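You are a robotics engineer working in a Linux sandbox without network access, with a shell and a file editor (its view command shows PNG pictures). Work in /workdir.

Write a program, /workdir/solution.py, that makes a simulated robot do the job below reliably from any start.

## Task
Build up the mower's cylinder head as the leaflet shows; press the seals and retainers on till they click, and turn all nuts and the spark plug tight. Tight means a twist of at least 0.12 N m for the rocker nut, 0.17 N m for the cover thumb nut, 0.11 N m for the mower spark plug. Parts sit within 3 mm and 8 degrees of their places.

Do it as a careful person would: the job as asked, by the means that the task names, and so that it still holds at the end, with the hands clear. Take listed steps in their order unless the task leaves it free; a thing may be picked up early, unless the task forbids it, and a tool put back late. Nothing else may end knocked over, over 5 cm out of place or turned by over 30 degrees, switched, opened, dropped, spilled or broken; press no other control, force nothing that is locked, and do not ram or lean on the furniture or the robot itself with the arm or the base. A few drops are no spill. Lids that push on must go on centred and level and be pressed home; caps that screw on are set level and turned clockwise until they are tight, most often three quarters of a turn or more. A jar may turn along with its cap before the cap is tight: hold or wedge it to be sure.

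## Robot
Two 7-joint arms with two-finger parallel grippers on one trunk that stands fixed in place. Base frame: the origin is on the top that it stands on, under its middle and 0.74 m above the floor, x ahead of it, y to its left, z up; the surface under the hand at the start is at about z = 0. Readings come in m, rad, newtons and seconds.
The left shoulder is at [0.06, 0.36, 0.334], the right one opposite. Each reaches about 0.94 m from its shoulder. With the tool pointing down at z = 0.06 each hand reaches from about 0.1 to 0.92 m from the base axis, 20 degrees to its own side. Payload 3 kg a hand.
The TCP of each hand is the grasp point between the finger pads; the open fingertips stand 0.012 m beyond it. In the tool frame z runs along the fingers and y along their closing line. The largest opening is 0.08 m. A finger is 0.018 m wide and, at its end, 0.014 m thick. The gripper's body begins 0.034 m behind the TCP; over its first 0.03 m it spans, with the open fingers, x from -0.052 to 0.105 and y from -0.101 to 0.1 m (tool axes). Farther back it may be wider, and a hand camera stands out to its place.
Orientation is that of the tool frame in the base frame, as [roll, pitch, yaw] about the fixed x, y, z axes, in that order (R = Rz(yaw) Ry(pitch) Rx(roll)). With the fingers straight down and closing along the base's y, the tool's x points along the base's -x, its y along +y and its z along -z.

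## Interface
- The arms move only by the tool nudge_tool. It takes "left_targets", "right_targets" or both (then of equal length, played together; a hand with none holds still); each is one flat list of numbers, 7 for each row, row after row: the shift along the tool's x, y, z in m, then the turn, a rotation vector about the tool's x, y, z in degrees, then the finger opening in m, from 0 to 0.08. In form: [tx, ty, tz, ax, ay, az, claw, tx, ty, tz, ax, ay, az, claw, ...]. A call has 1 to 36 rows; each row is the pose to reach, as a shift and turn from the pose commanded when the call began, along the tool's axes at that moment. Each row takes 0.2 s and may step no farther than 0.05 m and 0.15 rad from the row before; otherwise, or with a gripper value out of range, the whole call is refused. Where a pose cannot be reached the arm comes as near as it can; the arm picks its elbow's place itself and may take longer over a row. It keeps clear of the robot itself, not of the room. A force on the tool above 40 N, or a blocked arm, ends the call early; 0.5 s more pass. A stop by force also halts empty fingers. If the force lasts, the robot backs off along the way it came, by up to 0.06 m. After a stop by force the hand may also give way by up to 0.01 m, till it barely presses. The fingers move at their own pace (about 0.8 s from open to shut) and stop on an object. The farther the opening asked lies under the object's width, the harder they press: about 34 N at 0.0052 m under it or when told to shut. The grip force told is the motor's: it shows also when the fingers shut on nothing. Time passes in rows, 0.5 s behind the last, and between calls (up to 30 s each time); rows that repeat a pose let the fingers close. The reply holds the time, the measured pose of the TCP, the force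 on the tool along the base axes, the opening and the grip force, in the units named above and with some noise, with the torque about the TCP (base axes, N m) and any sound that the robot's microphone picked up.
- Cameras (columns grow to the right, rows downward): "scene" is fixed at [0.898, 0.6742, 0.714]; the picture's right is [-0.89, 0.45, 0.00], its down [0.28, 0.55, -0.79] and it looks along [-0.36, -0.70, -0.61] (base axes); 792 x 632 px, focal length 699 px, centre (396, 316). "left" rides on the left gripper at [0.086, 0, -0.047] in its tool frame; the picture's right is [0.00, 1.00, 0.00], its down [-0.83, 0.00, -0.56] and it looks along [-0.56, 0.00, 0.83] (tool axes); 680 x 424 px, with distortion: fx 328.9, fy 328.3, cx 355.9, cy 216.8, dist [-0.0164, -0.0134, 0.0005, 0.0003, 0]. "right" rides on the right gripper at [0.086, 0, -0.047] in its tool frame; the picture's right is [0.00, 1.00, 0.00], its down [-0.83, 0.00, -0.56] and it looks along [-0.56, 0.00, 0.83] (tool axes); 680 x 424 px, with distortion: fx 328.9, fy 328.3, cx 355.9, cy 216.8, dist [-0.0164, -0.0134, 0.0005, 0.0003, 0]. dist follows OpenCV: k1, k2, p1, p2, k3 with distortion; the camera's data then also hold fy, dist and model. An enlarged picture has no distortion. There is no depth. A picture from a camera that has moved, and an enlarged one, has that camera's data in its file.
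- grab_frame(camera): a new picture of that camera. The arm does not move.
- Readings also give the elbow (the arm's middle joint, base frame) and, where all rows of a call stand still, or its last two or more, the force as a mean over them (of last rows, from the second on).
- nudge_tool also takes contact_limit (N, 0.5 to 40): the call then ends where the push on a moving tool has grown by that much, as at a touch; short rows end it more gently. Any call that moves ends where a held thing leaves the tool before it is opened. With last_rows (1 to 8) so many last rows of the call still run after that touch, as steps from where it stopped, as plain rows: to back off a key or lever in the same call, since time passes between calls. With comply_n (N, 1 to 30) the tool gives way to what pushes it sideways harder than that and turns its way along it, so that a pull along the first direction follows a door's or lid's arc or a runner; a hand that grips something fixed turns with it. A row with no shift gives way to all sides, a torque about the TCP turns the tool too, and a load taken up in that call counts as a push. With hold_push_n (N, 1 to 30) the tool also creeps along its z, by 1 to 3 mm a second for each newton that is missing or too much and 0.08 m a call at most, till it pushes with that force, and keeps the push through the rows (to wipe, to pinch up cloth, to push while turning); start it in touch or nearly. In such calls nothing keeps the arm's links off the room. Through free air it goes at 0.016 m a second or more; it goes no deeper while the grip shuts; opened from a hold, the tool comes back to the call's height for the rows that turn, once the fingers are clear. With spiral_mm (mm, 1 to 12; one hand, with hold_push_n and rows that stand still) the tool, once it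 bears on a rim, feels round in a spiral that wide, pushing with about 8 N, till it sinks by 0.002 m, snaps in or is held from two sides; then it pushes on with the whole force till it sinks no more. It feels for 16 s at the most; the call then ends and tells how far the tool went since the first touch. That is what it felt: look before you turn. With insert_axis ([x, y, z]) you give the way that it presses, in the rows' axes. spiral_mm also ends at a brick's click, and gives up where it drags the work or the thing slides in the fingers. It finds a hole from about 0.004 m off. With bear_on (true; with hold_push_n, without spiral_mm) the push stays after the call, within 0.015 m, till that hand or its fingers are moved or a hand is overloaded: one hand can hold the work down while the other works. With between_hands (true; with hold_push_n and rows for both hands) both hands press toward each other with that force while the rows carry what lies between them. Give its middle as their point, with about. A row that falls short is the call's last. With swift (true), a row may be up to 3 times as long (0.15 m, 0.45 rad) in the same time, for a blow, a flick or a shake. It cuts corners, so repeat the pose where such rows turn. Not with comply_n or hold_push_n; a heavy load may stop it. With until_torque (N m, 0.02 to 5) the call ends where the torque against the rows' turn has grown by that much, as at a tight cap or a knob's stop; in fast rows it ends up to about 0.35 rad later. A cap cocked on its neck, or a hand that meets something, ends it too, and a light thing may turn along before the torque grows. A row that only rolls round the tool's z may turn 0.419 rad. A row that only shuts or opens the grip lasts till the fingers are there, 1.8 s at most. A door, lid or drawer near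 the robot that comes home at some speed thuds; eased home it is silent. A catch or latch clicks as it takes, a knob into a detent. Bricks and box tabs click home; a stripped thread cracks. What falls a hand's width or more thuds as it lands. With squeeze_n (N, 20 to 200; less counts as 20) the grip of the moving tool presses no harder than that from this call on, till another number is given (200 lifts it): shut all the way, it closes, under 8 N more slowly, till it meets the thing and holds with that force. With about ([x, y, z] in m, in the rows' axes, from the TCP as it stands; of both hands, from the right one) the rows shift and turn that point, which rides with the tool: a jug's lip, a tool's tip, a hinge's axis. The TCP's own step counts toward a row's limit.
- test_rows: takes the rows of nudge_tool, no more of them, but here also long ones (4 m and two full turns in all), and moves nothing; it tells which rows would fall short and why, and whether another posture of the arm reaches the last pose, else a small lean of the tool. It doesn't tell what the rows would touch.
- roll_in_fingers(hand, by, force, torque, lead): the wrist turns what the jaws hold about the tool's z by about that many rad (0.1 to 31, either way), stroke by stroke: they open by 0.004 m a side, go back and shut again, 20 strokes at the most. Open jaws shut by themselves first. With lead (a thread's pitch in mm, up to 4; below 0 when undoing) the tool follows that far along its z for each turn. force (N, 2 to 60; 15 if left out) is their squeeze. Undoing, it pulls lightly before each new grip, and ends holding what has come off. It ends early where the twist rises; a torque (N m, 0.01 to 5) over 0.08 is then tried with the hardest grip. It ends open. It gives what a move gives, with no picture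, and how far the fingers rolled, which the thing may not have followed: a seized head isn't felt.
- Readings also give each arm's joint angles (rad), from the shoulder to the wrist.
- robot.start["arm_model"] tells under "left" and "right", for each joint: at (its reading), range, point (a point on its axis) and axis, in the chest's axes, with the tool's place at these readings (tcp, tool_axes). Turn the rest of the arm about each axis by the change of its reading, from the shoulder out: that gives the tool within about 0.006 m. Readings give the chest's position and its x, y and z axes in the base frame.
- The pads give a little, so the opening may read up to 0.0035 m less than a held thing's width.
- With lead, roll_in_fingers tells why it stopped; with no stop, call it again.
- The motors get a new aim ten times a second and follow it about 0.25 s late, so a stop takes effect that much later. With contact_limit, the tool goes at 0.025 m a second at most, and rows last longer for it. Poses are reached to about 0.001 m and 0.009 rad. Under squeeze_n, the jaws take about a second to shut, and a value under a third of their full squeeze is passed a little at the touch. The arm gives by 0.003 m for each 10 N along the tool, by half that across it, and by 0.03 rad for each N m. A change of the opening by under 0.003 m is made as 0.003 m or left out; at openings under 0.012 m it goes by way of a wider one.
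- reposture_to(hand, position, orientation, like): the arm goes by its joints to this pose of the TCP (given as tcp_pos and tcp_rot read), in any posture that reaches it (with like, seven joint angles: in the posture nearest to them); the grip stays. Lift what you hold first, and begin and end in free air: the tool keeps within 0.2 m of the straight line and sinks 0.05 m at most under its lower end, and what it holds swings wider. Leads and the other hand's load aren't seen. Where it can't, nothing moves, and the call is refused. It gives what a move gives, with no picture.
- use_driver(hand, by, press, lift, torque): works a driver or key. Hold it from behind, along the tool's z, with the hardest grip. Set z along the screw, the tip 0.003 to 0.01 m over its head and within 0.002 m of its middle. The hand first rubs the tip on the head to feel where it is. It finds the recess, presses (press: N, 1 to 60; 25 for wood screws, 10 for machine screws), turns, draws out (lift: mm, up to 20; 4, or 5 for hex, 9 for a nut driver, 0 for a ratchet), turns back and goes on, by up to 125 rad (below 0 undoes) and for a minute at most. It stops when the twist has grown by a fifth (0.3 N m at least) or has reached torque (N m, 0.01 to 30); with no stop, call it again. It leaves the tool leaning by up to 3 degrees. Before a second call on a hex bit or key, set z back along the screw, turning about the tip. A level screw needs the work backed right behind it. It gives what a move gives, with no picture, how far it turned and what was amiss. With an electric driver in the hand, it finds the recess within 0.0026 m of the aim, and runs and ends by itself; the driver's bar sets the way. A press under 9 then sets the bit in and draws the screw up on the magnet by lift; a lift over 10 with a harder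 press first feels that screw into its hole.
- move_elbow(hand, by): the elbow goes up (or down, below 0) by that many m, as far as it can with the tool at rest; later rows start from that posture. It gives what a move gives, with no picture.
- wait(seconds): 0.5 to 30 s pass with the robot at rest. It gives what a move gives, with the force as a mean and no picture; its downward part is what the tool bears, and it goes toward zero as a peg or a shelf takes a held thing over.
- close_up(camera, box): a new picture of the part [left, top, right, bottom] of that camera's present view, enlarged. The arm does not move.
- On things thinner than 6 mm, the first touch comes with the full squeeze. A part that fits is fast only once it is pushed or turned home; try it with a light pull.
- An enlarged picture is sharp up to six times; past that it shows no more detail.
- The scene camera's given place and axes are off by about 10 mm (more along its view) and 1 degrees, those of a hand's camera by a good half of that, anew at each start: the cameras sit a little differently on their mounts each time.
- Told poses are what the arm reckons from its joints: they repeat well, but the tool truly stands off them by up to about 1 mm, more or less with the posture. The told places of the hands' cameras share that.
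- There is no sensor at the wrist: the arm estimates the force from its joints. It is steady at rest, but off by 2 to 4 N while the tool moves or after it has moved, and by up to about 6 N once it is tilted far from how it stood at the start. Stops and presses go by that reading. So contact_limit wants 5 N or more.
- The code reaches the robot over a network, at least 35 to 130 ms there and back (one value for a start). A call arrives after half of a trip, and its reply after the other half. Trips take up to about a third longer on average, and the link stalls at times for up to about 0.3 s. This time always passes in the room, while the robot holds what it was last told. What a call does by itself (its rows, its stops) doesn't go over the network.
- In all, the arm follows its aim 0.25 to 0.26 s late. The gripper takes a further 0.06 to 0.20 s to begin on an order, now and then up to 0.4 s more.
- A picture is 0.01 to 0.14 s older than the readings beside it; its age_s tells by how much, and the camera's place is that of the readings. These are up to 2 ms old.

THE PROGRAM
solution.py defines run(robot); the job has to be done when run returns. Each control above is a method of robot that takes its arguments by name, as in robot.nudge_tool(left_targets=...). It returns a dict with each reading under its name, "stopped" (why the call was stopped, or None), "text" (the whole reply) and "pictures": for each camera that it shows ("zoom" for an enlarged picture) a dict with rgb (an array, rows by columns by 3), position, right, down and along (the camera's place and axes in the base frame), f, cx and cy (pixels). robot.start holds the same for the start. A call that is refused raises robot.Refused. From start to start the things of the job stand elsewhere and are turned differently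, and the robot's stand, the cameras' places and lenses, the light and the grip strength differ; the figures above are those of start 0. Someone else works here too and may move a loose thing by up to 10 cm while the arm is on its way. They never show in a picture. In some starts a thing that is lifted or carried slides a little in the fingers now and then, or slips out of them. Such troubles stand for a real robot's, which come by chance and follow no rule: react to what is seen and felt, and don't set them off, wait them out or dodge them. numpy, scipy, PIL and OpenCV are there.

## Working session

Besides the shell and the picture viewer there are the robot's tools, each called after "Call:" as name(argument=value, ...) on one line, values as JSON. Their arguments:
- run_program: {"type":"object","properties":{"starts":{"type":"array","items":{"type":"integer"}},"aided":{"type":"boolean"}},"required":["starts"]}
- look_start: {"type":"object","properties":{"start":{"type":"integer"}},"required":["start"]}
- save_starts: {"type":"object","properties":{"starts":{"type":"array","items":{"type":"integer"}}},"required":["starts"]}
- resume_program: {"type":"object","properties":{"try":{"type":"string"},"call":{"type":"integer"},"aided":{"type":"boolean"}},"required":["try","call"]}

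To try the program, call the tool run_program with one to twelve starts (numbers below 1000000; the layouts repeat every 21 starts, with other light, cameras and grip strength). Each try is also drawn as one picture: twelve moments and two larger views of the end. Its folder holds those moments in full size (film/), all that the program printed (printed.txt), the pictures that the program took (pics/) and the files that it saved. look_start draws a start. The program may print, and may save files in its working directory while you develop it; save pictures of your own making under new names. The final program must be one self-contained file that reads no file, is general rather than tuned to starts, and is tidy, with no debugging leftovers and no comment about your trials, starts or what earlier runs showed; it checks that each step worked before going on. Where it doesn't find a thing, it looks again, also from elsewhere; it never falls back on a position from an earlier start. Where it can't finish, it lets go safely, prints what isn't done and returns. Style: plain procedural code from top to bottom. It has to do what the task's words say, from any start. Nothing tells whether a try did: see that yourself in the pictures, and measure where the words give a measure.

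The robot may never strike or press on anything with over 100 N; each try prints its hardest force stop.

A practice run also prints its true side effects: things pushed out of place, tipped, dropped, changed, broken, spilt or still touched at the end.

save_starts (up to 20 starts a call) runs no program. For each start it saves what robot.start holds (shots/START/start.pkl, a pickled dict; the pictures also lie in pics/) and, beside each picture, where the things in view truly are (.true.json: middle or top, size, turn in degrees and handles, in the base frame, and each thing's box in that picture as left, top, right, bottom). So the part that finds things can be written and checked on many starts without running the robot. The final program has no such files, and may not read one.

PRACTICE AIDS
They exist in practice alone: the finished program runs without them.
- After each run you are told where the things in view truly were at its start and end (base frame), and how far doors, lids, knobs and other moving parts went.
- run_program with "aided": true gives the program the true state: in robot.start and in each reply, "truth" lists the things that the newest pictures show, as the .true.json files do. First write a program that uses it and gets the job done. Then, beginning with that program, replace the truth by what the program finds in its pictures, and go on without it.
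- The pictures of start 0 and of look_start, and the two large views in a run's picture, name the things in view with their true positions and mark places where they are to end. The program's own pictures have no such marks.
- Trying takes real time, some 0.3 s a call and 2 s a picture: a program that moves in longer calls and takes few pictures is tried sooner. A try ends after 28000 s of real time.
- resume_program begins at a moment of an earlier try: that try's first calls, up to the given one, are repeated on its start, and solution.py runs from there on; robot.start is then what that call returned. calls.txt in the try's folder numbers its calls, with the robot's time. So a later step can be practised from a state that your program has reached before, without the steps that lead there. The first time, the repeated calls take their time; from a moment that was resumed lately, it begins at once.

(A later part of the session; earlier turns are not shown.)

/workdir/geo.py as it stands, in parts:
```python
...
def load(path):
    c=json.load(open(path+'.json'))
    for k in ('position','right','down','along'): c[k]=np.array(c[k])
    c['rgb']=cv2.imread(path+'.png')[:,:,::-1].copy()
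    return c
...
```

View /workdir/pics/a.png

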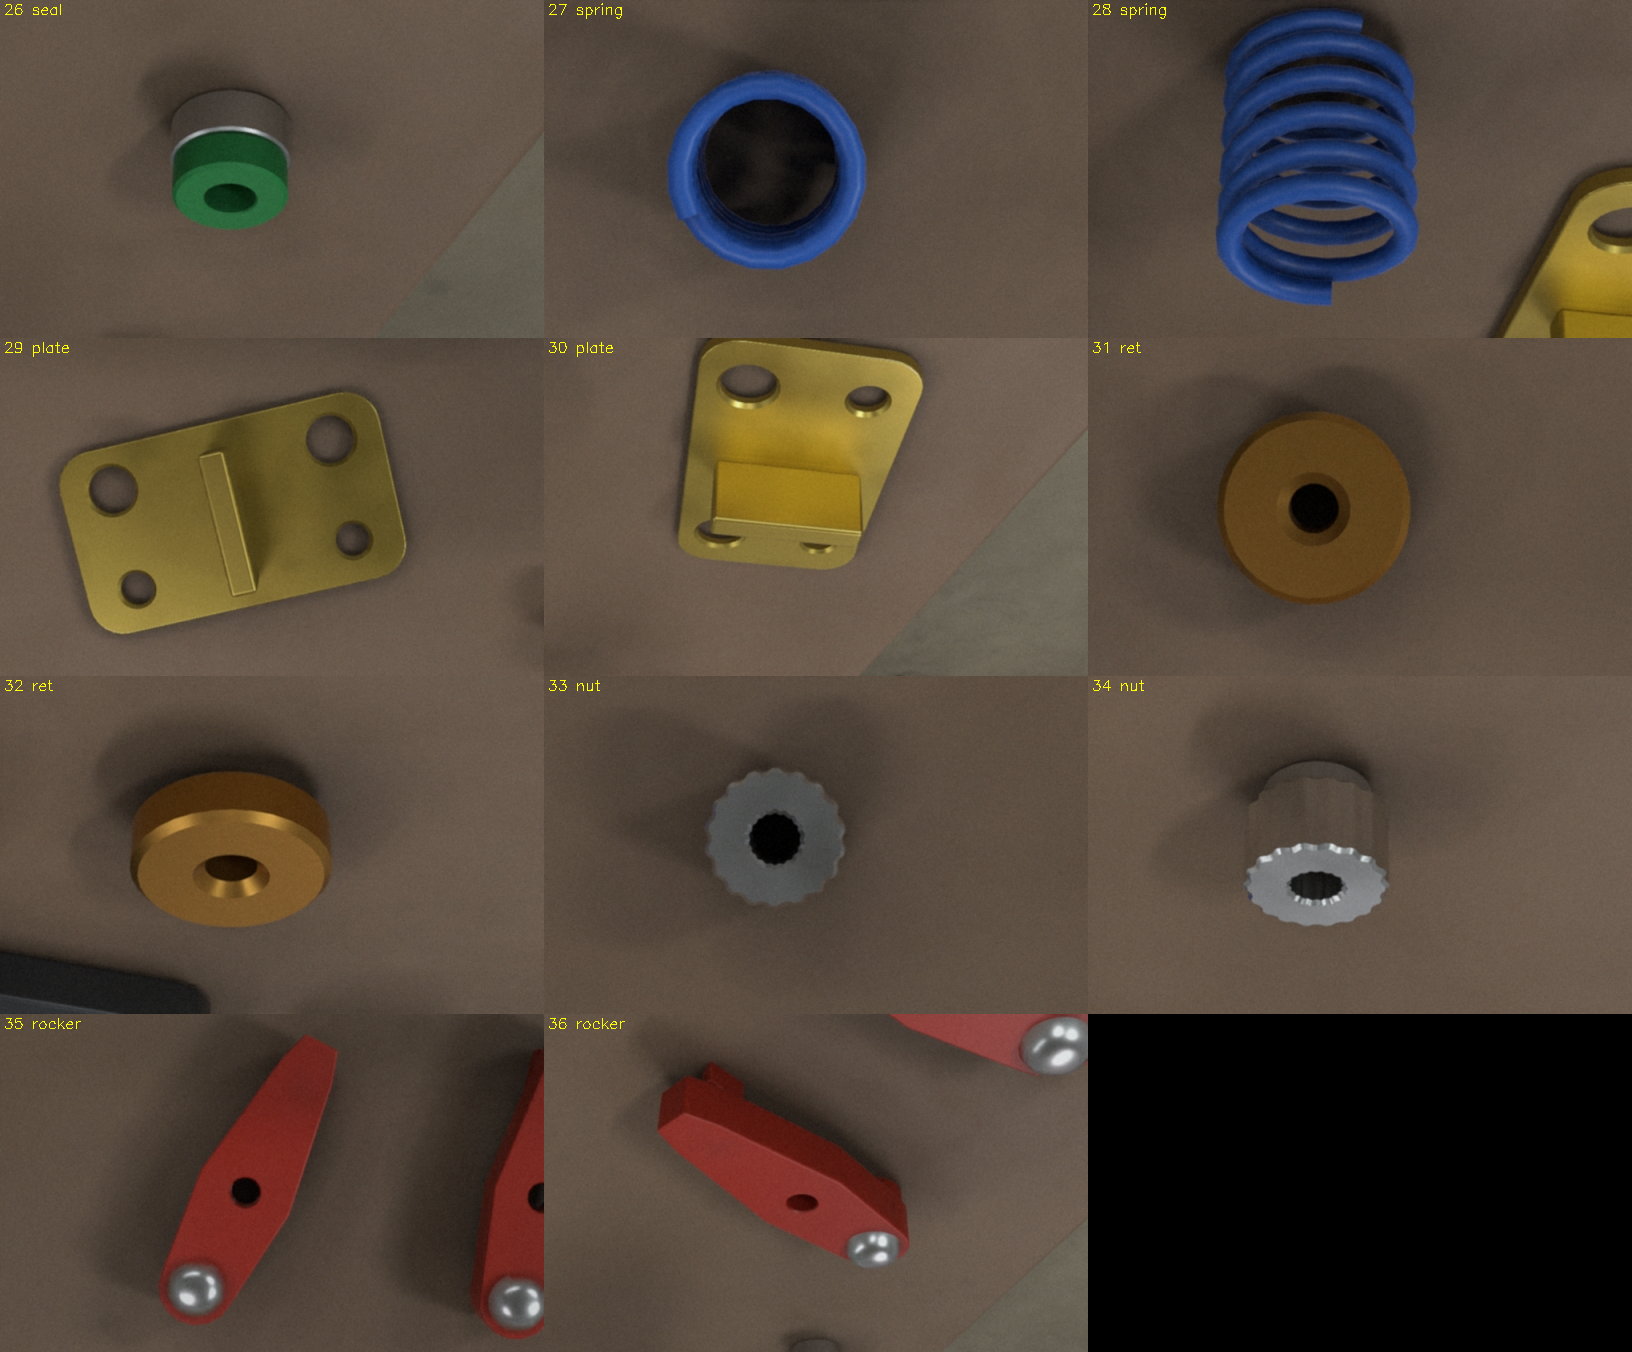

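View /workdir/pics/b.png

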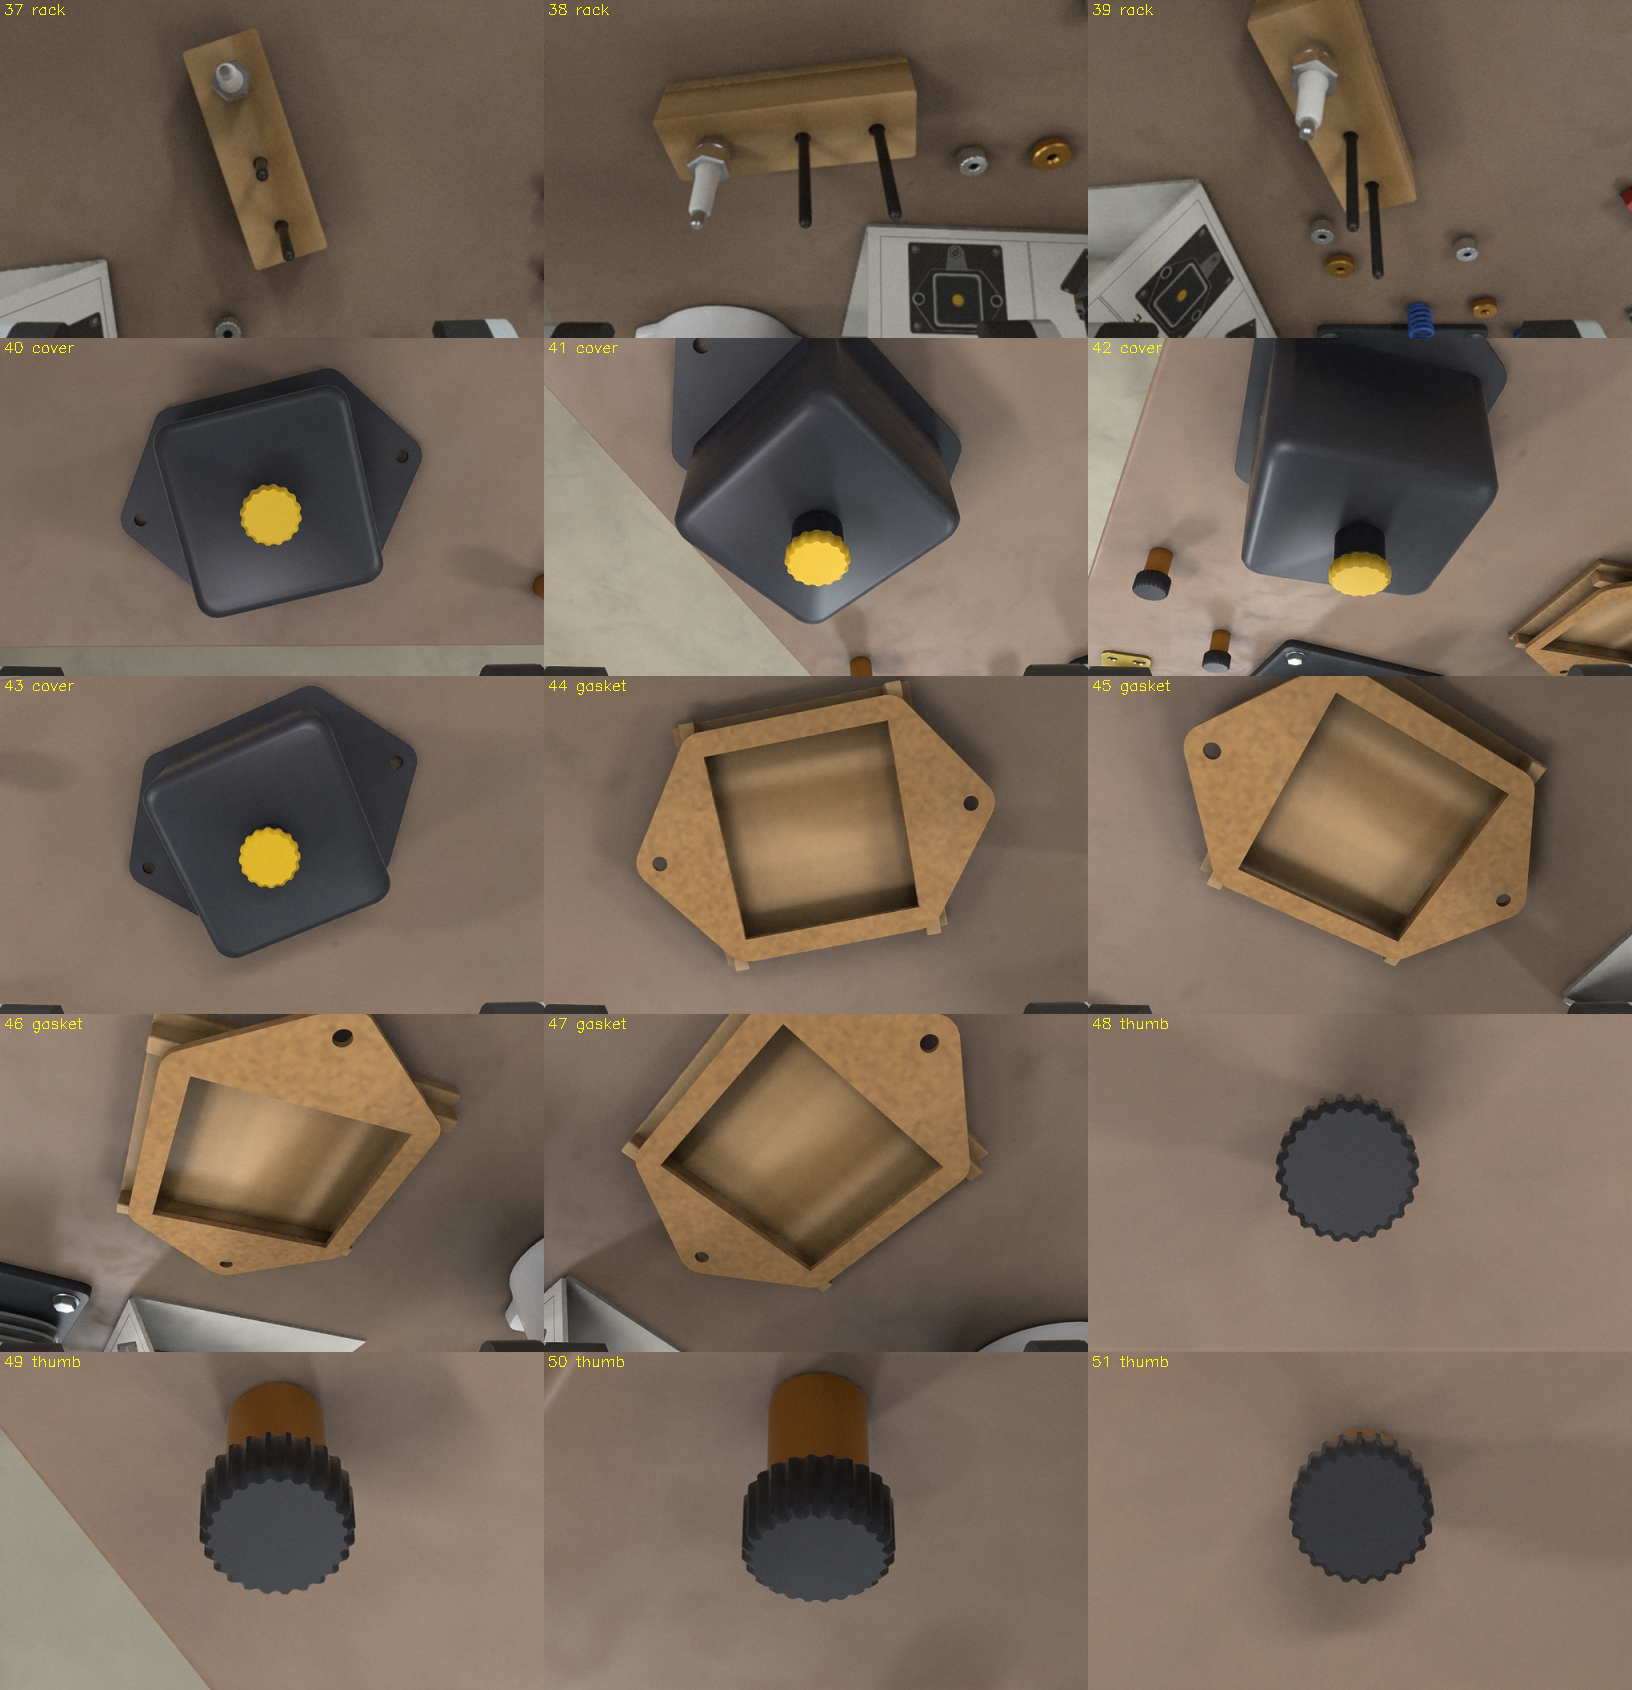

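```bash
cd /workdir; cat > vis.py <<'EOF'
import numpy as np, cv2, pickle
from scipy.spatial.transform import Rotation as Rot
def rz(a):
    c,s=np.cos(a),np.sin(a); return np.array([[c,-s,0],[s,c,0],[0,0,1.]])
def rv(v): return cv2.Rodrigues(np.asarray(v,float))[0]
def campose(p,fix):
    A=np.array([p['right'],p['down'],p['along']]).T
    u,_,v=np.linalg.svd(A); A=u@v
    return p['position']+A@fix[:3], A@rv(fix[3:6])
def proj(p,cam,P):
    q=(P-cam[0])@cam[1]; x,y=q[...,0]/q[...,2],q[...,1]/q[...,2]
    if 'dist' in p:
        k1,k2,p1,p2,k3=p['dist']; r=x*x+y*y; g=1+r*(k1+r*(k2+r*k3))
        x,y=x*g+2*p1*x*y+p2*(r+2*x*x), y*g+p1*(r+2*y*y)+2*p2*x*y
    return np.stack([p['f']*x+p['cx'],p.get('fy',p['f'])*y+p['cy']],-1)+p.get('off',0)
def rayof(p,cam,u,v):
    u=u-p.get('off',0); v=v-p.get('off',0)
    if 'dist' in p:
        K=np.array([[p['f'],0,p['cx']],[0,p['fy'],p['cy']],[0,0,1]])
        x,y=cv2.undistortPoints(np.array([[[u,v]]],float),K,np.array(p['dist'],float))[0,0]
    else: x,y=(u-p['cx'])/p['f'],(v-p['cy'])/p.get('fy',p['f'])
    return cam[1]@np.array([x,y,1.])
def onz(p,cam,u,v,z):
    d=rayof(p,cam,u,v); return cam[0]+d*(z-cam[0][2])/d[2]
def prep(p):
    if 'img' not in p: p['img']=cv2.GaussianBlur(p['rgb'].astype(np.float32),(0,0),0.9)
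    return p['img']
def edges(p,uv,n,reach):
    img=prep(p); s=np.arange(-reach-2,reach+2.01,0.5); t=np.stack([-n[:,1],n[:,0]],1)
    prof=0
    for k in (-1.5,0,1.5):
        m=((uv+k*t)[:,None]+s[None,:,None]*n[:,None]).astype(np.float32)
        prof=prof+cv2.remap(img,m[...,0],m[...,1],cv2.INTER_LINEAR,borderMode=cv2.BORDER_REPLICATE)/3
    g=np.linalg.norm(prof[:,4:]-prof[:,:-4],axis=2)/2; s=s[2:-2]
    peak=np.zeros_like(g,bool); peak[:,1:-1]=(g[:,1:-1]>=g[:,:-2])&(g[:,1:-1]>g[:,2:])
    k=np.clip(np.argmax(g*peak*np.exp(-0.5*(s/reach)**2),1),1,len(s)-2); i=np.arange(len(k))
    a,b,c=g[i,k-1],g[i,k],g[i,k+1]
    off=s[k]+0.25*np.clip((a-c)/np.minimum(a-2*b+c,-1e-6),-1,1)
    H,W=img.shape[:2]
    ok=peak[i,k]&(uv[:,0]>3)&(uv[:,0]<W-4)&(uv[:,1]>3)&(uv[:,1]<H-4)
    return off,b*ok
def fit(pics,curves,x0,sig,reaches,scale=0.5,minstr=2.5):
    """curves(x,i)->(uv,uv2,use)"""
    x=np.array(x0,float); sig=np.array(sig,float); free=np.where(sig>0)[0]
    for reach in reaches:
        J,r,w,info=[],[],[],[]
        for i,p in enumerate(pics):
            uv,uv2,use=curves(x,i); t=uv2-uv; t/=np.linalg.norm(t,axis=1)[:,None]+1e-12; n=np.stack([t[:,1],-t[:,0]],1)
            off,st=edges(p,uv,n,reach)
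            Ji=np.zeros((len(uv),len(free)))
            for k,j in enumerate(free):
                y=x.copy(); y[j]+=1e-5; Ji[:,k]=((curves(y,i)[0]-uv)*n).sum(1)/1e-5*sig[j]
            wi=use*np.clip(st/minstr-1,0,1)
            J.append(Ji); r.append(off); w.append(wi); info.append((uv,n,off,wi))
        J,r,w=np.vstack(J),np.concatenate(r),np.concatenate(w)
        d=np.zeros(len(free)); z=(x-x0)[free]/sig[free]
        for c in np.geomspace(max(reach/2,scale),max(scale,reach/8),8):
            ww=w/(1+((r-J@d)/c)**2)
            Hs=(J*ww[:,None]).T@J+np.eye(len(free))
            d=np.linalg.solve(Hs,(J*ww[:,None]).T@r-z)
        x[free]+=d*sig[free]
    sd=np.zeros(len(x)); sd[free]=np.sqrt(np.diag(np.linalg.inv(Hs)))*sig[free]
    return x,sd,info
def draw(p,info,k=2):
    im=cv2.resize(np.ascontiguousarray(p['rgb'][:,:,::-1]),None,fx=k,fy=k,interpolation=cv2.INTER_CUBIC)
    uv,n,off,w=info
    for a,b,o,ww in zip(uv,n,off,w):
        if not np.all(np.abs(a)<5000): continue
        c=tuple(int(round(q)) for q in (a+.5)*k-.5)
        cv2.circle(im,c,1,(0,255,0) if ww>0 and abs(o)<1 else (0,0,255) if ww>0 else (255,128,0),-1)
    return im
def mont(ims,cols,path):
    h=max(i.shape[0] for i in ims); w=max(i.shape[1] for i in ims)
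    M=np.zeros((-(-len(ims)//cols)*h,cols*w,3),np.uint8)
    for k,i in enumerate(ims): M[k//cols*h:k//cols*h+i.shape[0],k%cols*w:k%cols*w+i.shape[1]]=i
    cv2.imwrite(path,M)
# contour primitives: each gives points, tangents, outward normals
def circle(c,r,n=24):
    a=(np.arange(n)+.5)*2*np.pi/n; o=np.stack([np.cos(a),np.sin(a),0*a],1)
    return np.array(c)+r*o, np.stack([-o[:,1],o[:,0],0*a],1), o
def line(a,b,n):
    a,b=np.array(a,float),np.array(b,float); t=(b-a)/np.linalg.norm(b-a); s=(np.arange(n)+.5)/n
    return a+s[:,None]*(b-a), np.tile(t,(n,1)), np.tile([t[1],-t[0],0],(n,1))
def rounded(V,r,z,n=12,m=4):
    """convex hull of discs of radius r round the corners V (counter-clockwise)"""
    V=np.array(V,float); out=[]
    for i in range(len(V)):
        a,b,c=V[i],V[(i+1)%len(V)],V[(i+2)%len(V)]
        t=(b-a)/np.linalg.norm(b-a); t2=(c-b)/np.linalg.norm(c-b); o=np.array([t[1],-t[0]])
        out.append(line([*(a+r*o),z],[*(b+r*o),z],n))
        a0=np.arctan2(o[1],o[0]); da=np.arccos(np.clip(t@t2,-1,1)); an=a0+da*(np.arange(m)+.5)/m
        oo=np.stack([np.cos(an),np.sin(an),0*an],1)
        out.append((np.array([*b,z])+r*oo,np.stack([-oo[:,1],oo[:,0],0*an],1),oo))
    return tuple(np.vstack(q) for q in zip(*out))
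def sides(c,r,z0,z1,eye,n=6):
    d=np.array(eye[:2])-c; L=np.linalg.norm(d); a=np.arctan2(d[1],d[0]); b=np.arccos(min(r/L,1)); out=[]
    for s in (1,-1):
        o=np.array([np.cos(a+s*b),np.sin(a+s*b)]); q=c+r*o
        P,T,_=line([*q,z0],[*q,z1],n); out.append((P,T,np.tile([*o,0],(n,1))))
    return tuple(np.vstack(q) for q in zip(*out))
def far(cv,eye,m=0.0):
    d=eye-cv[0]; return (cv[2]*d).sum(1)/np.linalg.norm(d,axis=1)<m
EOF
cat > cal0.py <<'EOF'
from vis import *
from scipy.optimize import least_squares
L=pickle.load(open('runs/004_start0/log.pkl','rb'))
M=[(p['R'].T@(p['position']-p['tcp']),p['R'].T@np.array([p['right'],p['down'],p['along']]).T) for p in L]
print(np.mean([m[0] for m in M],0),np.std([m[0] for m in M],0)); print(np.mean([m[1] for m in M],0))
print({k:v for k,v in L[0].items() if k in('f','fy','cx','cy')},{k:v for k,v in L[1].items() if k in('f','fy','cx','cy','dist')})
obs={1:dict(hR=(241,196),hL=(361,196),plug=(305,342),bR=(150,337),bL=(466,336)),
3:dict(hR=(254,116),hL=(365,203),plug=(211,267),bR=(69,128),bL=(352,330)),
9:dict(hL=(308,150),hR=(312,264),plug=(483,176),bR=(456,267)),
11:dict(hL=(314,176),hR=(315,294),plug=(463,231),bR=(458,385),bL=(458,72)),
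13:dict(hL=(289,176),hR=(386,263),plug=(466,71),bR=(576,171)),
15:dict(hL=(289,199),hR=(428,198))}
names=['hR','hL','plug','bR','bL']
def res(x):
    r=[]
    for i,o in obs.items():
        cam=campose(L[i],x[:6])
        for n,uv in o.items(): k=names.index(n); r+=list(proj(L[i],cam,x[6+3*k:9+3*k])-uv)
    return np.r_[r,x[:3]/0.005,x[3:6]/0.01]
x=least_squares(res,np.r_[np.zeros(6),np.tile([.46,-.05,.07],5)]).x
print(x[:6].round(4)); print(x[6:].reshape(-1,3).round(4)); print(res(x).round(1))
EOF
python3 cal0.py
```

```text
[ 8.58788885e-02  9.26440949e-05 -4.83403198e-02] [0.00028704 0.00021631 0.00015782]
[[ 1.23330294e-03 -8.26679029e-01 -5.62686184e-01]
 [ 1.00000196e+00  8.96838236e-04  8.84374884e-04]
 [-2.12798559e-04 -5.62688772e-01  8.26679897e-01]]
{'f': 328.9, 'cx': 355.9, 'cy': 216.8, 'fy': 328.3} {'f': 650.2, 'cx': 339.9, 'cy': 211.4}
[ 0.0028 -0.001   0.003  -0.0038  0.0091 -0.0016]
[[ 0.4405 -0.0842  0.0858]
 [ 0.4399 -0.0344  0.0856]
 [ 0.5077 -0.0584  0.0609]
 [ 0.5141 -0.142   0.017 ]
 [ 0.5143  0.0252  0.0103]]
[ 0.8 -0.2 -0.6 -0.9  0.5  1.3  0.4  0.2 -0.7 -0.  -0.3  0.1 -0.   0.6
 -0.2  0.5  0.6 -0.5 -0.5 -0.  -0.4  0.4 -0.8  0.5 -0.9 -2.   0.8  1.
  0.4 -0.5  0.2  0.2  0.4 -0.1 -0.3  0.7 -0.3 -1.1 -0.2 -0.6  0.2 -0.5
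  0.8  2.3 -0.4 -0.6  0.4 -0.3  0.1 -0.2  0.6 -0.2  0.6 -0.4  0.9 -0.2]
```

```bash
cd /workdir; cat > cal1.py <<'EOF'
from vis import *
import sys
L=pickle.load(open('runs/004_start0/log.pkl','rb'))
for p in L: p['off']=-0.5
pics=[L[i] for i in (1,3,5,7,9,11,13,15,17,19)]
par=dict(tx=(.0028,.005),ty=(-.001,.005),tz=(.003,.005),rx=(-.0038,.01),ry=(.0091,.01),rz=(-.0016,.01),X=(.4157,.01),Y=(-.0593,.01),yaw=(0.005,.05),Z=(.0855,.005),
 a=(.05,.002),b=(.046,.002),c=(.080,.002),r=(.010,.002),rodu=(.0243,.002),rodv=(.025,.002),rodr=(.0042,.001),
 vu=(-.030,.002),vv=(.025,.002),gr=(.005,.001),sr=(.003,.001),pu=(-.002,.002),pv=(.025,.002),pr=(.005,.001),tr=(.003,.001),sv=(.080,.002),su=(0,.002),
 plu=(.092,.002),plz=(-.0246,.002),plr=(.0085,.001),bossr=(.017,.001))
for i in range(len(pics)):
    for k in 'xyz': par[f'd{k}{i}']=(0,float(sys.argv[1]))
keys=list(par); x0=np.array([par[k][0] for k in keys]); sig=[par[k][1] for k in keys]
def curves(x,i):
    d=dict(zip(keys,x)); p=pics[i]; cam=campose(p,x[:6]); R=rz(d['yaw']); o=np.array([d['X']+d[f'dx{i}'],d['Y']+d[f'dy{i}'],d['Z']+d[f'dz{i}']]); eye=R.T@(cam[0]-o)
    a,b,c=d['a'],d['b'],d['c']
    C=[];U=[]
    def add(cv,use=None): C.append(cv); U.append(np.ones(len(cv[0])) if use is None else use*1.)
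    cv=rounded([(a,-b),(a,b),(0,c),(-a,b),(-a,-b),(0,-c)],d['r'],0,14,5); add(cv,far(cv,eye,-.03))
    for s in (1,-1):
        cv=circle([d['rodu'],s*d['rodv'],0],d['rodr'],16); add(cv,~far(cv,eye,0))
        add(sides(np.array([d['vu'],s*d['vv']]),d['gr'],.006,.011,eye,3))
        add(sides(np.array([d['vu'],s*d['vv']]),d['sr'],.02,.044,eye,8))
        add(sides(np.array([d['pu'],s*d['pv']]),d['pr'],.003,.04,eye,10))
        add(sides(np.array([d['pu'],s*d['pv']]),d['tr'],.052,.06,eye,4))
        add(sides(np.array([d['su'],s*d['sv']]),d['tr'],.003,.013,eye,5))
    cv=circle([d['plu'],0,d['plz']],d['plr'],24); add(cv,~far(cv,eye,0))
    cv=circle([d['plu'],0,d['plz']],d['bossr'],36); add(cv,far(cv,eye,-.03)&(cv[2][:,0]>0.15))
    P=np.vstack([c[0] for c in C]); T=np.vstack([c[1] for c in C])
    return proj(p,cam,P@R.T+o),proj(p,cam,(P+1e-4*T)@R.T+o),np.concatenate(U)
x,sd,info=fit(pics,curves,x0,sig,[8,5,3,2,2])
print(' '.join(f'{k}={v*1000:.2f}({s*1000:.2f})' for k,v,s in zip(keys,x,sd)))
for uv,n,off,w in info: print(int((w>0).sum()),np.median(np.abs(off[w>0])).round(2),end='; ')
mont([draw(pics[i],info[i],1.3) for i in (0,2,4,6,7,9)],2,'pics/a.png')
EOF
python3 cal1.py 0; echo; python3 cal1.py 0.0005
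```

```text
tx=3.32(0.13) ty=0.27(0.21) tz=-6.34(0.80) rx=1.48(0.73) ry=6.91(0.54) rz=-0.60(1.05) X=416.00(0.11) Y=-60.11(0.05) yaw=6.79(1.14) Z=85.65(0.10) a=47.58(0.35) b=45.63(0.23) c=79.42(0.46) r=12.23(0.34) rodu=23.95(0.11) rodv=25.90(0.11) rodr=3.68(0.06) vu=-30.08(0.12) vv=25.97(0.10) gr=5.34(0.05) sr=2.83(0.03) pu=-0.15(0.04) pv=25.82(0.09) pr=4.91(0.03) tr=1.85(0.03) sv=80.92(0.29) su=-0.70(0.06) plu=93.63(0.33) plz=-24.64(0.19) plr=7.71(0.10) bossr=16.80(0.11) dx0=0.00(0.00) dy0=0.00(0.00) dz0=0.00(0.00) dx1=0.00(0.00) dy1=0.00(0.00) dz1=0.00(0.00) dx2=0.00(0.00) dy2=0.00(0.00) dz2=0.00(0.00) dx3=0.00(0.00) dy3=0.00(0.00) dz3=0.00(0.00) dx4=0.00(0.00) dy4=0.00(0.00) dz4=0.00(0.00) dx5=0.00(0.00) dy5=0.00(0.00) dz5=0.00(0.00) dx6=0.00(0.00) dy6=0.00(0.00) dz6=0.00(0.00) dx7=0.00(0.00) dy7=0.00(0.00) dz7=0.00(0.00) dx8=0.00(0.00) dy8=0.00(0.00) dz8=0.00(0.00) dx9=0.00(0.00) dy9=0.00(0.00) dz9=0.00(0.00)
250 0.29; 207 0.2; 237 0.36; 230 0.36; 218 0.37; 243 0.27; 222 0.43; 180 0.42; 192 0.35; 213 0.35; 
tx=3.75(0.28) ty=0.13(0.39) tz=-4.94(1.74) rx=1.27(0.84) ry=5.00(0.95) rz=1.66(1.59) X=416.06(0.29) Y=-59.97(0.20) yaw=3.95(1.81) Z=85.58(0.66) a=47.36(0.44) b=45.43(0.36) c=79.04(0.66) r=12.12(0.33) rodu=23.82(0.19) rodv=25.77(0.20) rodr=3.65(0.06) vu=-29.87(0.23) vv=25.82(0.19) gr=5.32(0.06) sr=2.84(0.04) pu=-0.09(0.04) pv=25.70(0.19) pr=4.89(0.04) tr=1.79(0.04) sv=80.60(0.60) su=-0.58(0.07) plu=93.17(0.68) plz=-24.58(0.25) plr=7.70(0.11) bossr=16.70(0.15) dx0=0.06(0.32) dy0=-0.14(0.24) dz0=0.19(0.30) dx1=0.04(0.26) dy1=0.05(0.27) dz1=-0.01(0.21) dx2=0.05(0.27) dy2=0.07(0.23) dz2=0.19(0.20) dx3=-0.06(0.21) dy3=-0.04(0.21) dz3=-0.02(0.21) dx4=0.14(0.20) dy4=0.05(0.24) dz4=-0.02(0.21) dx5=-0.07(0.21) dy5=0.16(0.34) dz5=0.11(0.30) dx6=-0.11(0.24) dy6=-0.09(0.23) dz6=-0.27(0.21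) dx7=-0.01(0.28) dy7=-0.06(0.25) dz7=-0.14(0.23) dx8=-0.03(0.30) dy8=-0.01(0.27) dz8=-0.18(0.22) dx9=-0.01(0.20) dy9=0.00(0.34) dz9=0.16(0.22)
252 0.23; 208 0.16; 236 0.24; 232 0.18; 218 0.32; 241 0.24; 222 0.36; 183 0.4; 191 0.28; 210 0.26; 
```

View /workdir/pics/a.png

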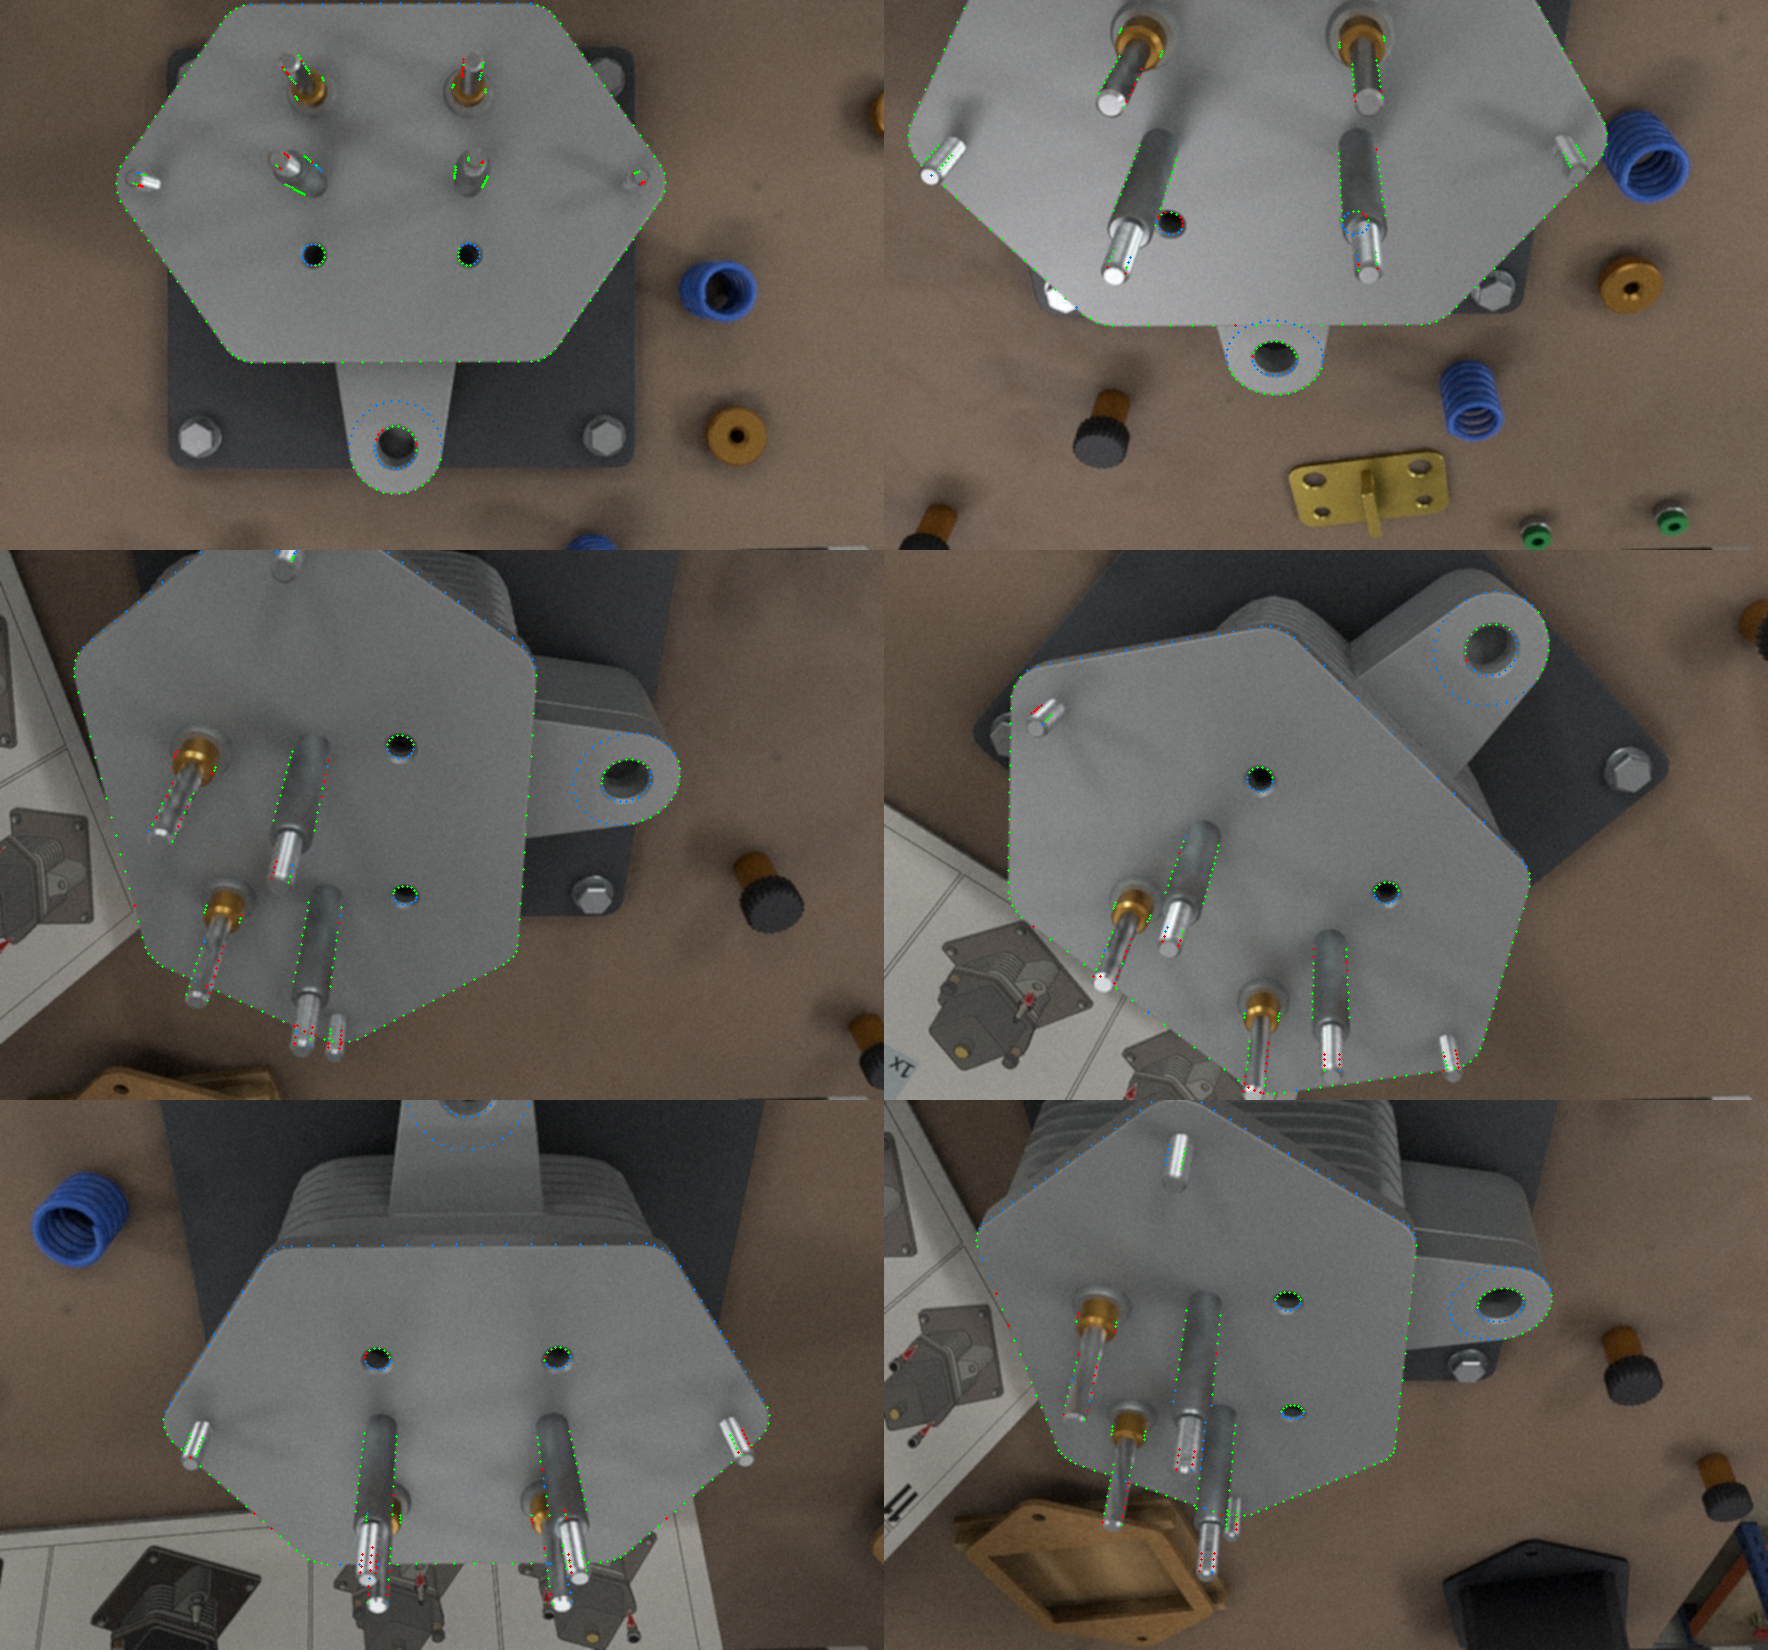

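```bash
cd /workdir; cat > cal2.py <<'EOF'
from vis import *
import sys
L=pickle.load(open('runs/004_start0/log.pkl','rb'))
def headfit(pics,X0,wob,off=-0.5,reach=[10,8,5,3,2,2]):
    for p in pics: p['off']=off
    par=dict(tx=(0,.005),ty=(0,.005),tz=(0,.005),rx=(0,.01),ry=(0,.01),rz=(0,.01),X=(.416,.01),Y=(-.060,.01),yaw=(0.005,.05),Z=(.0855,.005),
     a=(.048,0),b=(.046,0),c=(.080,0),r=(.012,0),rodu=(.024,0),rodv=(.026,0),rodr=(.0037,.001),
     vu=(-.030,0),vv=(.026,0),gr=(.0054,.001),sr=(.003,.001),pu=(0,0),pv=(.026,0),pr=(.005,.001),
     plu=(.094,.002),plz=(-.0246,.002),plr=(.0077,.001),bossr=(.017,.001))
    for i in range(len(pics)):
        for k in 'xyz': par[f'd{k}{i}']=(0,wob)
    keys=list(par); x0=np.array([par[k][0] for k in keys]); sig=[par[k][1] for k in keys]; x0[:6]=X0
    def curves(x,i):
        d=dict(zip(keys,x)); p=pics[i]; cam=campose(p,x[:6]); R=rz(d['yaw']); o=np.array([d['X']+d[f'dx{i}'],d['Y']+d[f'dy{i}'],d['Z']+d[f'dz{i}']]); eye=R.T@(cam[0]-o)
        a,b,c=d['a'],d['b'],d['c']
        C=[];U=[]
        def add(cv,use=None): C.append(cv); U.append(np.ones(len(cv[0])) if use is None else use*1.)
        cv=rounded([(a,-b),(a,b),(0,c),(-a,b),(-a,-b),(0,-c)],d['r'],0,14,5); add(cv,far(cv,eye,-.03))
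        for s in (1,-1):
            cv=circle([d['rodu'],s*d['rodv'],0],d['rodr'],16); add(cv,~far(cv,eye,0))
            add(sides(np.array([d['vu'],s*d['vv']]),d['gr'],.006,.011,eye,3))
            add(sides(np.array([d['vu'],s*d['vv']]),d['sr'],.02,.044,eye,8))
            add(sides(np.array([d['pu'],s*d['pv']]),d['pr'],.003,.04,eye,10))
        cv=circle([d['plu'],0,d['plz']],d['plr'],24); add(cv,~far(cv,eye,0))
        cv=circle([d['plu'],0,d['plz']],d['bossr'],36); add(cv,far(cv,eye,-.03)&(cv[2][:,0]>0.15))
        P=np.vstack([c[0] for c in C]); T=np.vstack([c[1] for c in C])
        return proj(p,cam,P@R.T+o),proj(p,cam,(P+1e-4*T)@R.T+o),np.concatenate(U)
    x,sd,info=fit(pics,curves,x0,sig,reach)
    print(' '.join(f'{k}={v*1000:.2f}({s*1000:.2f})' for k,v,s in zip(keys,x,sd) if s>0))
    for uv,n,off,w in info: print(int((w>0).sum()),np.median(np.abs(off[w>0])).round(2),end='; ')
    print()
    return x
if __name__=='__main__':
    pics=[L[i] for i in (1,3,5,7,9,11,13,15,17,19)]
    xl=headfit(pics,[.003,0,-.004,0,.006,0],0)
    headfit(pics,xl[:6],0.0003)
    print('full frames'); pics=[L[i] for i in range(0,20,2)]
    headfit(pics,xl[:6],0,-0.5,[3,2,2]);headfit(pics,xl[:6],0,0,[3,2,2])
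    print('right'); xr=headfit(L[52:56],np.zeros(6),0,-0.5,[30,30,20,15,10,8,5,3,2,2])
    pickle.dump((xl,xr),open('cal.pkl','wb'))
EOF
python3 cal2.py
```

```text
tx=3.45(0.13) ty=0.15(0.19) tz=-7.19(0.10) rx=1.13(0.68) ry=6.45(0.54) rz=-0.35(1.05) X=415.83(0.03) Y=-60.15(0.03) yaw=6.88(1.17) Z=85.54(0.08) rodr=3.70(0.05) gr=5.40(0.04) sr=3.00(0.03) pr=4.93(0.02) plu=94.01(0.10) plz=-24.67(0.18) plr=7.74(0.09) bossr=16.86(0.10)
216 0.31; 183 0.21; 204 0.36; 206 0.32; 192 0.32; 217 0.28; 190 0.32; 149 0.3; 163 0.26; 184 0.29; 
tx=4.10(0.27) ty=-0.04(0.29) tz=-7.12(0.36) rx=0.57(0.75) ry=3.77(1.02) rz=2.82(1.65) X=415.75(0.12) Y=-60.05(0.12) yaw=2.99(1.90) Z=85.48(0.39) rodr=3.72(0.05) gr=5.40(0.04) sr=3.01(0.03) pr=4.94(0.02) plu=94.03(0.10) plz=-24.73(0.19) plr=7.78(0.09) bossr=16.85(0.10) dx0=0.09(0.19) dy0=-0.22(0.15) dz0=-0.04(0.18) dx1=-0.01(0.16) dy1=0.07(0.17) dz1=0.03(0.15) dx2=-0.01(0.17) dy2=0.09(0.15) dz2=0.23(0.14) dx3=-0.09(0.13) dy3=-0.00(0.14) dz3=0.08(0.15) dx4=0.15(0.13) dy4=0.13(0.16) dz4=0.07(0.15) dx5=-0.12(0.14) dy5=0.11(0.21) dz5=-0.06(0.18) dx6=-0.05(0.16) dy6=-0.08(0.14) dz6=-0.17(0.15) dx7=0.07(0.20) dy7=-0.07(0.16) dz7=-0.07(0.18) dx8=-0.04(0.20) dy8=0.01(0.17) dz8=-0.17(0.16) dx9=0.01(0.13) dy9=-0.05(0.22) dz9=0.10(0.16)
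216 0.21; 183 0.18; 206 0.24; 207 0.15; 192 0.22; 215 0.2; 190 0.25; 150 0.26; 161 0.21; 183 0.24; 
full frames
tx=3.66(0.24) ty=0.12(0.35) tz=-7.00(0.18) rx=1.30(1.18) ry=5.58(1.00) rz=0.72(1.91) X=415.82(0.05) Y=-60.10(0.06) yaw=6.15(2.14) Z=85.56(0.15) rodr=3.56(0.08) gr=5.28(0.08) sr=2.79(0.06) pr=4.97(0.05) plu=93.96(0.13) plz=-24.76(0.31) plr=7.32(0.11) bossr=16.91(0.15)
234 0.18; 241 0.15; 215 0.25; 218 0.19; 188 0.21; 238 0.25; 190 0.31; 165 0.28; 187 0.26; 189 0.23; 
tx=3.70(0.24) ty=0.21(0.35) tz=-7.07(0.18) rx=0.23(1.18) ry=6.89(1.00) rz=0.37(1.91) X=415.82(0.05) Y=-60.10(0.06) yaw=6.36(2.14) Z=85.56(0.15) rodr=3.56(0.08) gr=5.28(0.08) sr=2.79(0.06) pr=4.97(0.05) plu=93.96(0.13) plz=-24.82(0.31) plr=7.31(0.11) bossr=16.93(0.15)
234 0.18; 241 0.15; 215 0.25; 218 0.19; 187 0.2; 238 0.24; 189 0.29; 165 0.28; 187 0.26; 189 0.2; 
right
tx=-1.30(0.27) ty=2.56(0.36) tz=-4.31(0.18) rx=-3.86(1.24) ry=7.06(1.01) rz=-4.77(2.00) X=415.82(0.06) Y=-60.99(0.06) yaw=8.63(2.21) Z=84.97(0.15) rodr=3.60(0.07) gr=5.39(0.07) sr=2.98(0.04) pr=4.94(0.04) plu=94.03(0.15) plz=-23.90(0.39) plr=7.71(0.18) bossr=16.74(0.18)
214 0.14; 199 0.42; 189 0.56; 195 0.25; 
```

```bash
cd /workdir; cat >> vis.py <<'EOF'
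def plane(p,cam,o,ex,ey,xr,yr,res,grid=0.005):
    xs=np.arange(xr[0],xr[1],res); ys=np.arange(yr[1],yr[0],-res)
    P=np.array(o)+xs[None,:,None]*np.array(ex)+ys[:,None,None]*np.array(ey)
    m=proj(p,cam,P).astype(np.float32)
    im=cv2.remap(np.ascontiguousarray(p['rgb'][:,:,::-1]),m[...,0],m[...,1],cv2.INTER_CUBIC)
    ov=im.copy()
    for k in range(int(np.ceil(xr[0]/grid)),int(xr[1]/grid)+1):
        u=int(round((k*grid-xr[0])/res)); cv2.line(ov,(u,0),(u,im.shape[0]),(0,255,255),1)
    for k in range(int(np.ceil(yr[0]/grid)),int(yr[1]/grid)+1):
        v=int(round((yr[1]-k*grid)/res)); cv2.line(ov,(0,v),(im.shape[1],v),(0,255,255),1)
    im=cv2.addWeighted(im,.75,ov,.25,0)
    for k in range(int(np.ceil(xr[0]/grid)),int(xr[1]/grid)+1):
        u=int(round((k*grid-xr[0])/res)); cv2.putText(im,f'{k*grid*1000:.0f}',(u+1,10),0,.33,(255,255,0),1)
    for k in range(int(np.ceil(yr[0]/grid)),int(yr[1]/grid)+1):
        v=int(round((yr[1]-k*grid)/res)); cv2.putText(im,f'{k*grid*1000:.0f}',(1,v-1),0,.33,(255,255,0),1)
    return im
def elev(p,cam,o,w,zr,res=1e-4,grid=0.005):
    d=cam[0]-np.array(o); d[2]=0; d/=np.linalg.norm(d)
    return plane(p,cam,o,[-d[1],d[0],0],[0,0,1],(-w,w),zr,res,grid)
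EOF
python3 -c "
from vis import *; import geo
xl,xr=pickle.load(open('cal.pkl','rb'))
ims=[]
H=np.array([.41583,-.06012,.0855]); R=rz(0.005)
for f in ['016','020']:
    p=geo.load(f'runs/003_start0/pics/{f}_zoom'); p['off']=-.5; cam=campose(p,xl[:6])
    for u,v in [(-.03,.026),(0,.026),(0,.081)]:
        ims.append(elev(p,cam,H+R@[u,v,0],.0125,(-.005,.07),1e-4))
mont(ims,6,'pics/a.png')
L=pickle.load(open('runs/004_start0/log.pkl','rb'))
def tri(items,fix):
    A=np.zeros((3,3));b=np.zeros(3)
    for i,u,v in items:
        p=L[i];p['off']=-.5;cam=campose(p,fix);d=rayof(p,cam,u,v);d/=np.linalg.norm(d);M=np.eye(3)-np.outer(d,d);A+=M;b+=M@cam[0]
    return np.linalg.solve(A,b)
ims=[]
k=1/.8
for n,it,fix in [('seal',[(25,295,207),(26,230*k,196*k)],xl),('ret',[(31,226*k,170*k),(32,231*k,200*k)],xl),('nut',[(33,231*k,162*k),(34,228*k,209*k)],xl),('spring',[(27,223*k,169*k),(28,229*k,245*k)],xl),('thumb',[(48,259*k,158*k),(50,274*k,207*k),(49,277*k,184*k)],xr)]:
    P=tri(it,fix[:6]); print(n,P.round(4)); p=L[it[1][0]]
    ims.append(elev(p,campose(p,fix[:6]),[P[0],P[1],0],.016,(-.012,.045),1e-4))
mont(ims,5,'pics/b.png')
ims=[]
for n,it in [('plug',[(37,224*k,69*k),(38,153*k,223*k),(39,218*k,133*k)]),('rod1',[(37,262*k,175*k),(38,261*k,223*k),(39,265*k,227*k)]),('rod2',[(37,289*k,255*k),(38,351*k,214*k),(39,290*k,274*k)])]:
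    P=tri(it,xl[:6]); print(n,P.round(4)); p=L[38]
    ims.append(elev(p,campose(p,xl[:6]),[P[0],P[1],0],.02,(.0,.12),1.5e-4))
P=tri([(40,271*k,177*k),(41,273*k,222*k),(42,272*k,244*k)],xr[:6]); print('knob',P)
ims.append(elev(L[42],campose(L[42],xr[:6]),[P[0],P[1],0],.02,(.0,.12),1.5e-4))
mont(ims,5,'pics/c.png')
"
```

```text
seal [0.6606 0.133  0.0126]
ret [0.516  0.0827 0.0119]
nut [0.4822 0.1825 0.0158]
spring [0.5715 0.0214 0.0296]
thumb [ 0.6597 -0.237   0.0322]
plug [0.3733 0.375  0.0933]
rod1 [0.3921 0.3237 0.1008]
rod2 [0.4053 0.284  0.1005]
knob [ 0.5980711  -0.40753951  0.09841958]
```

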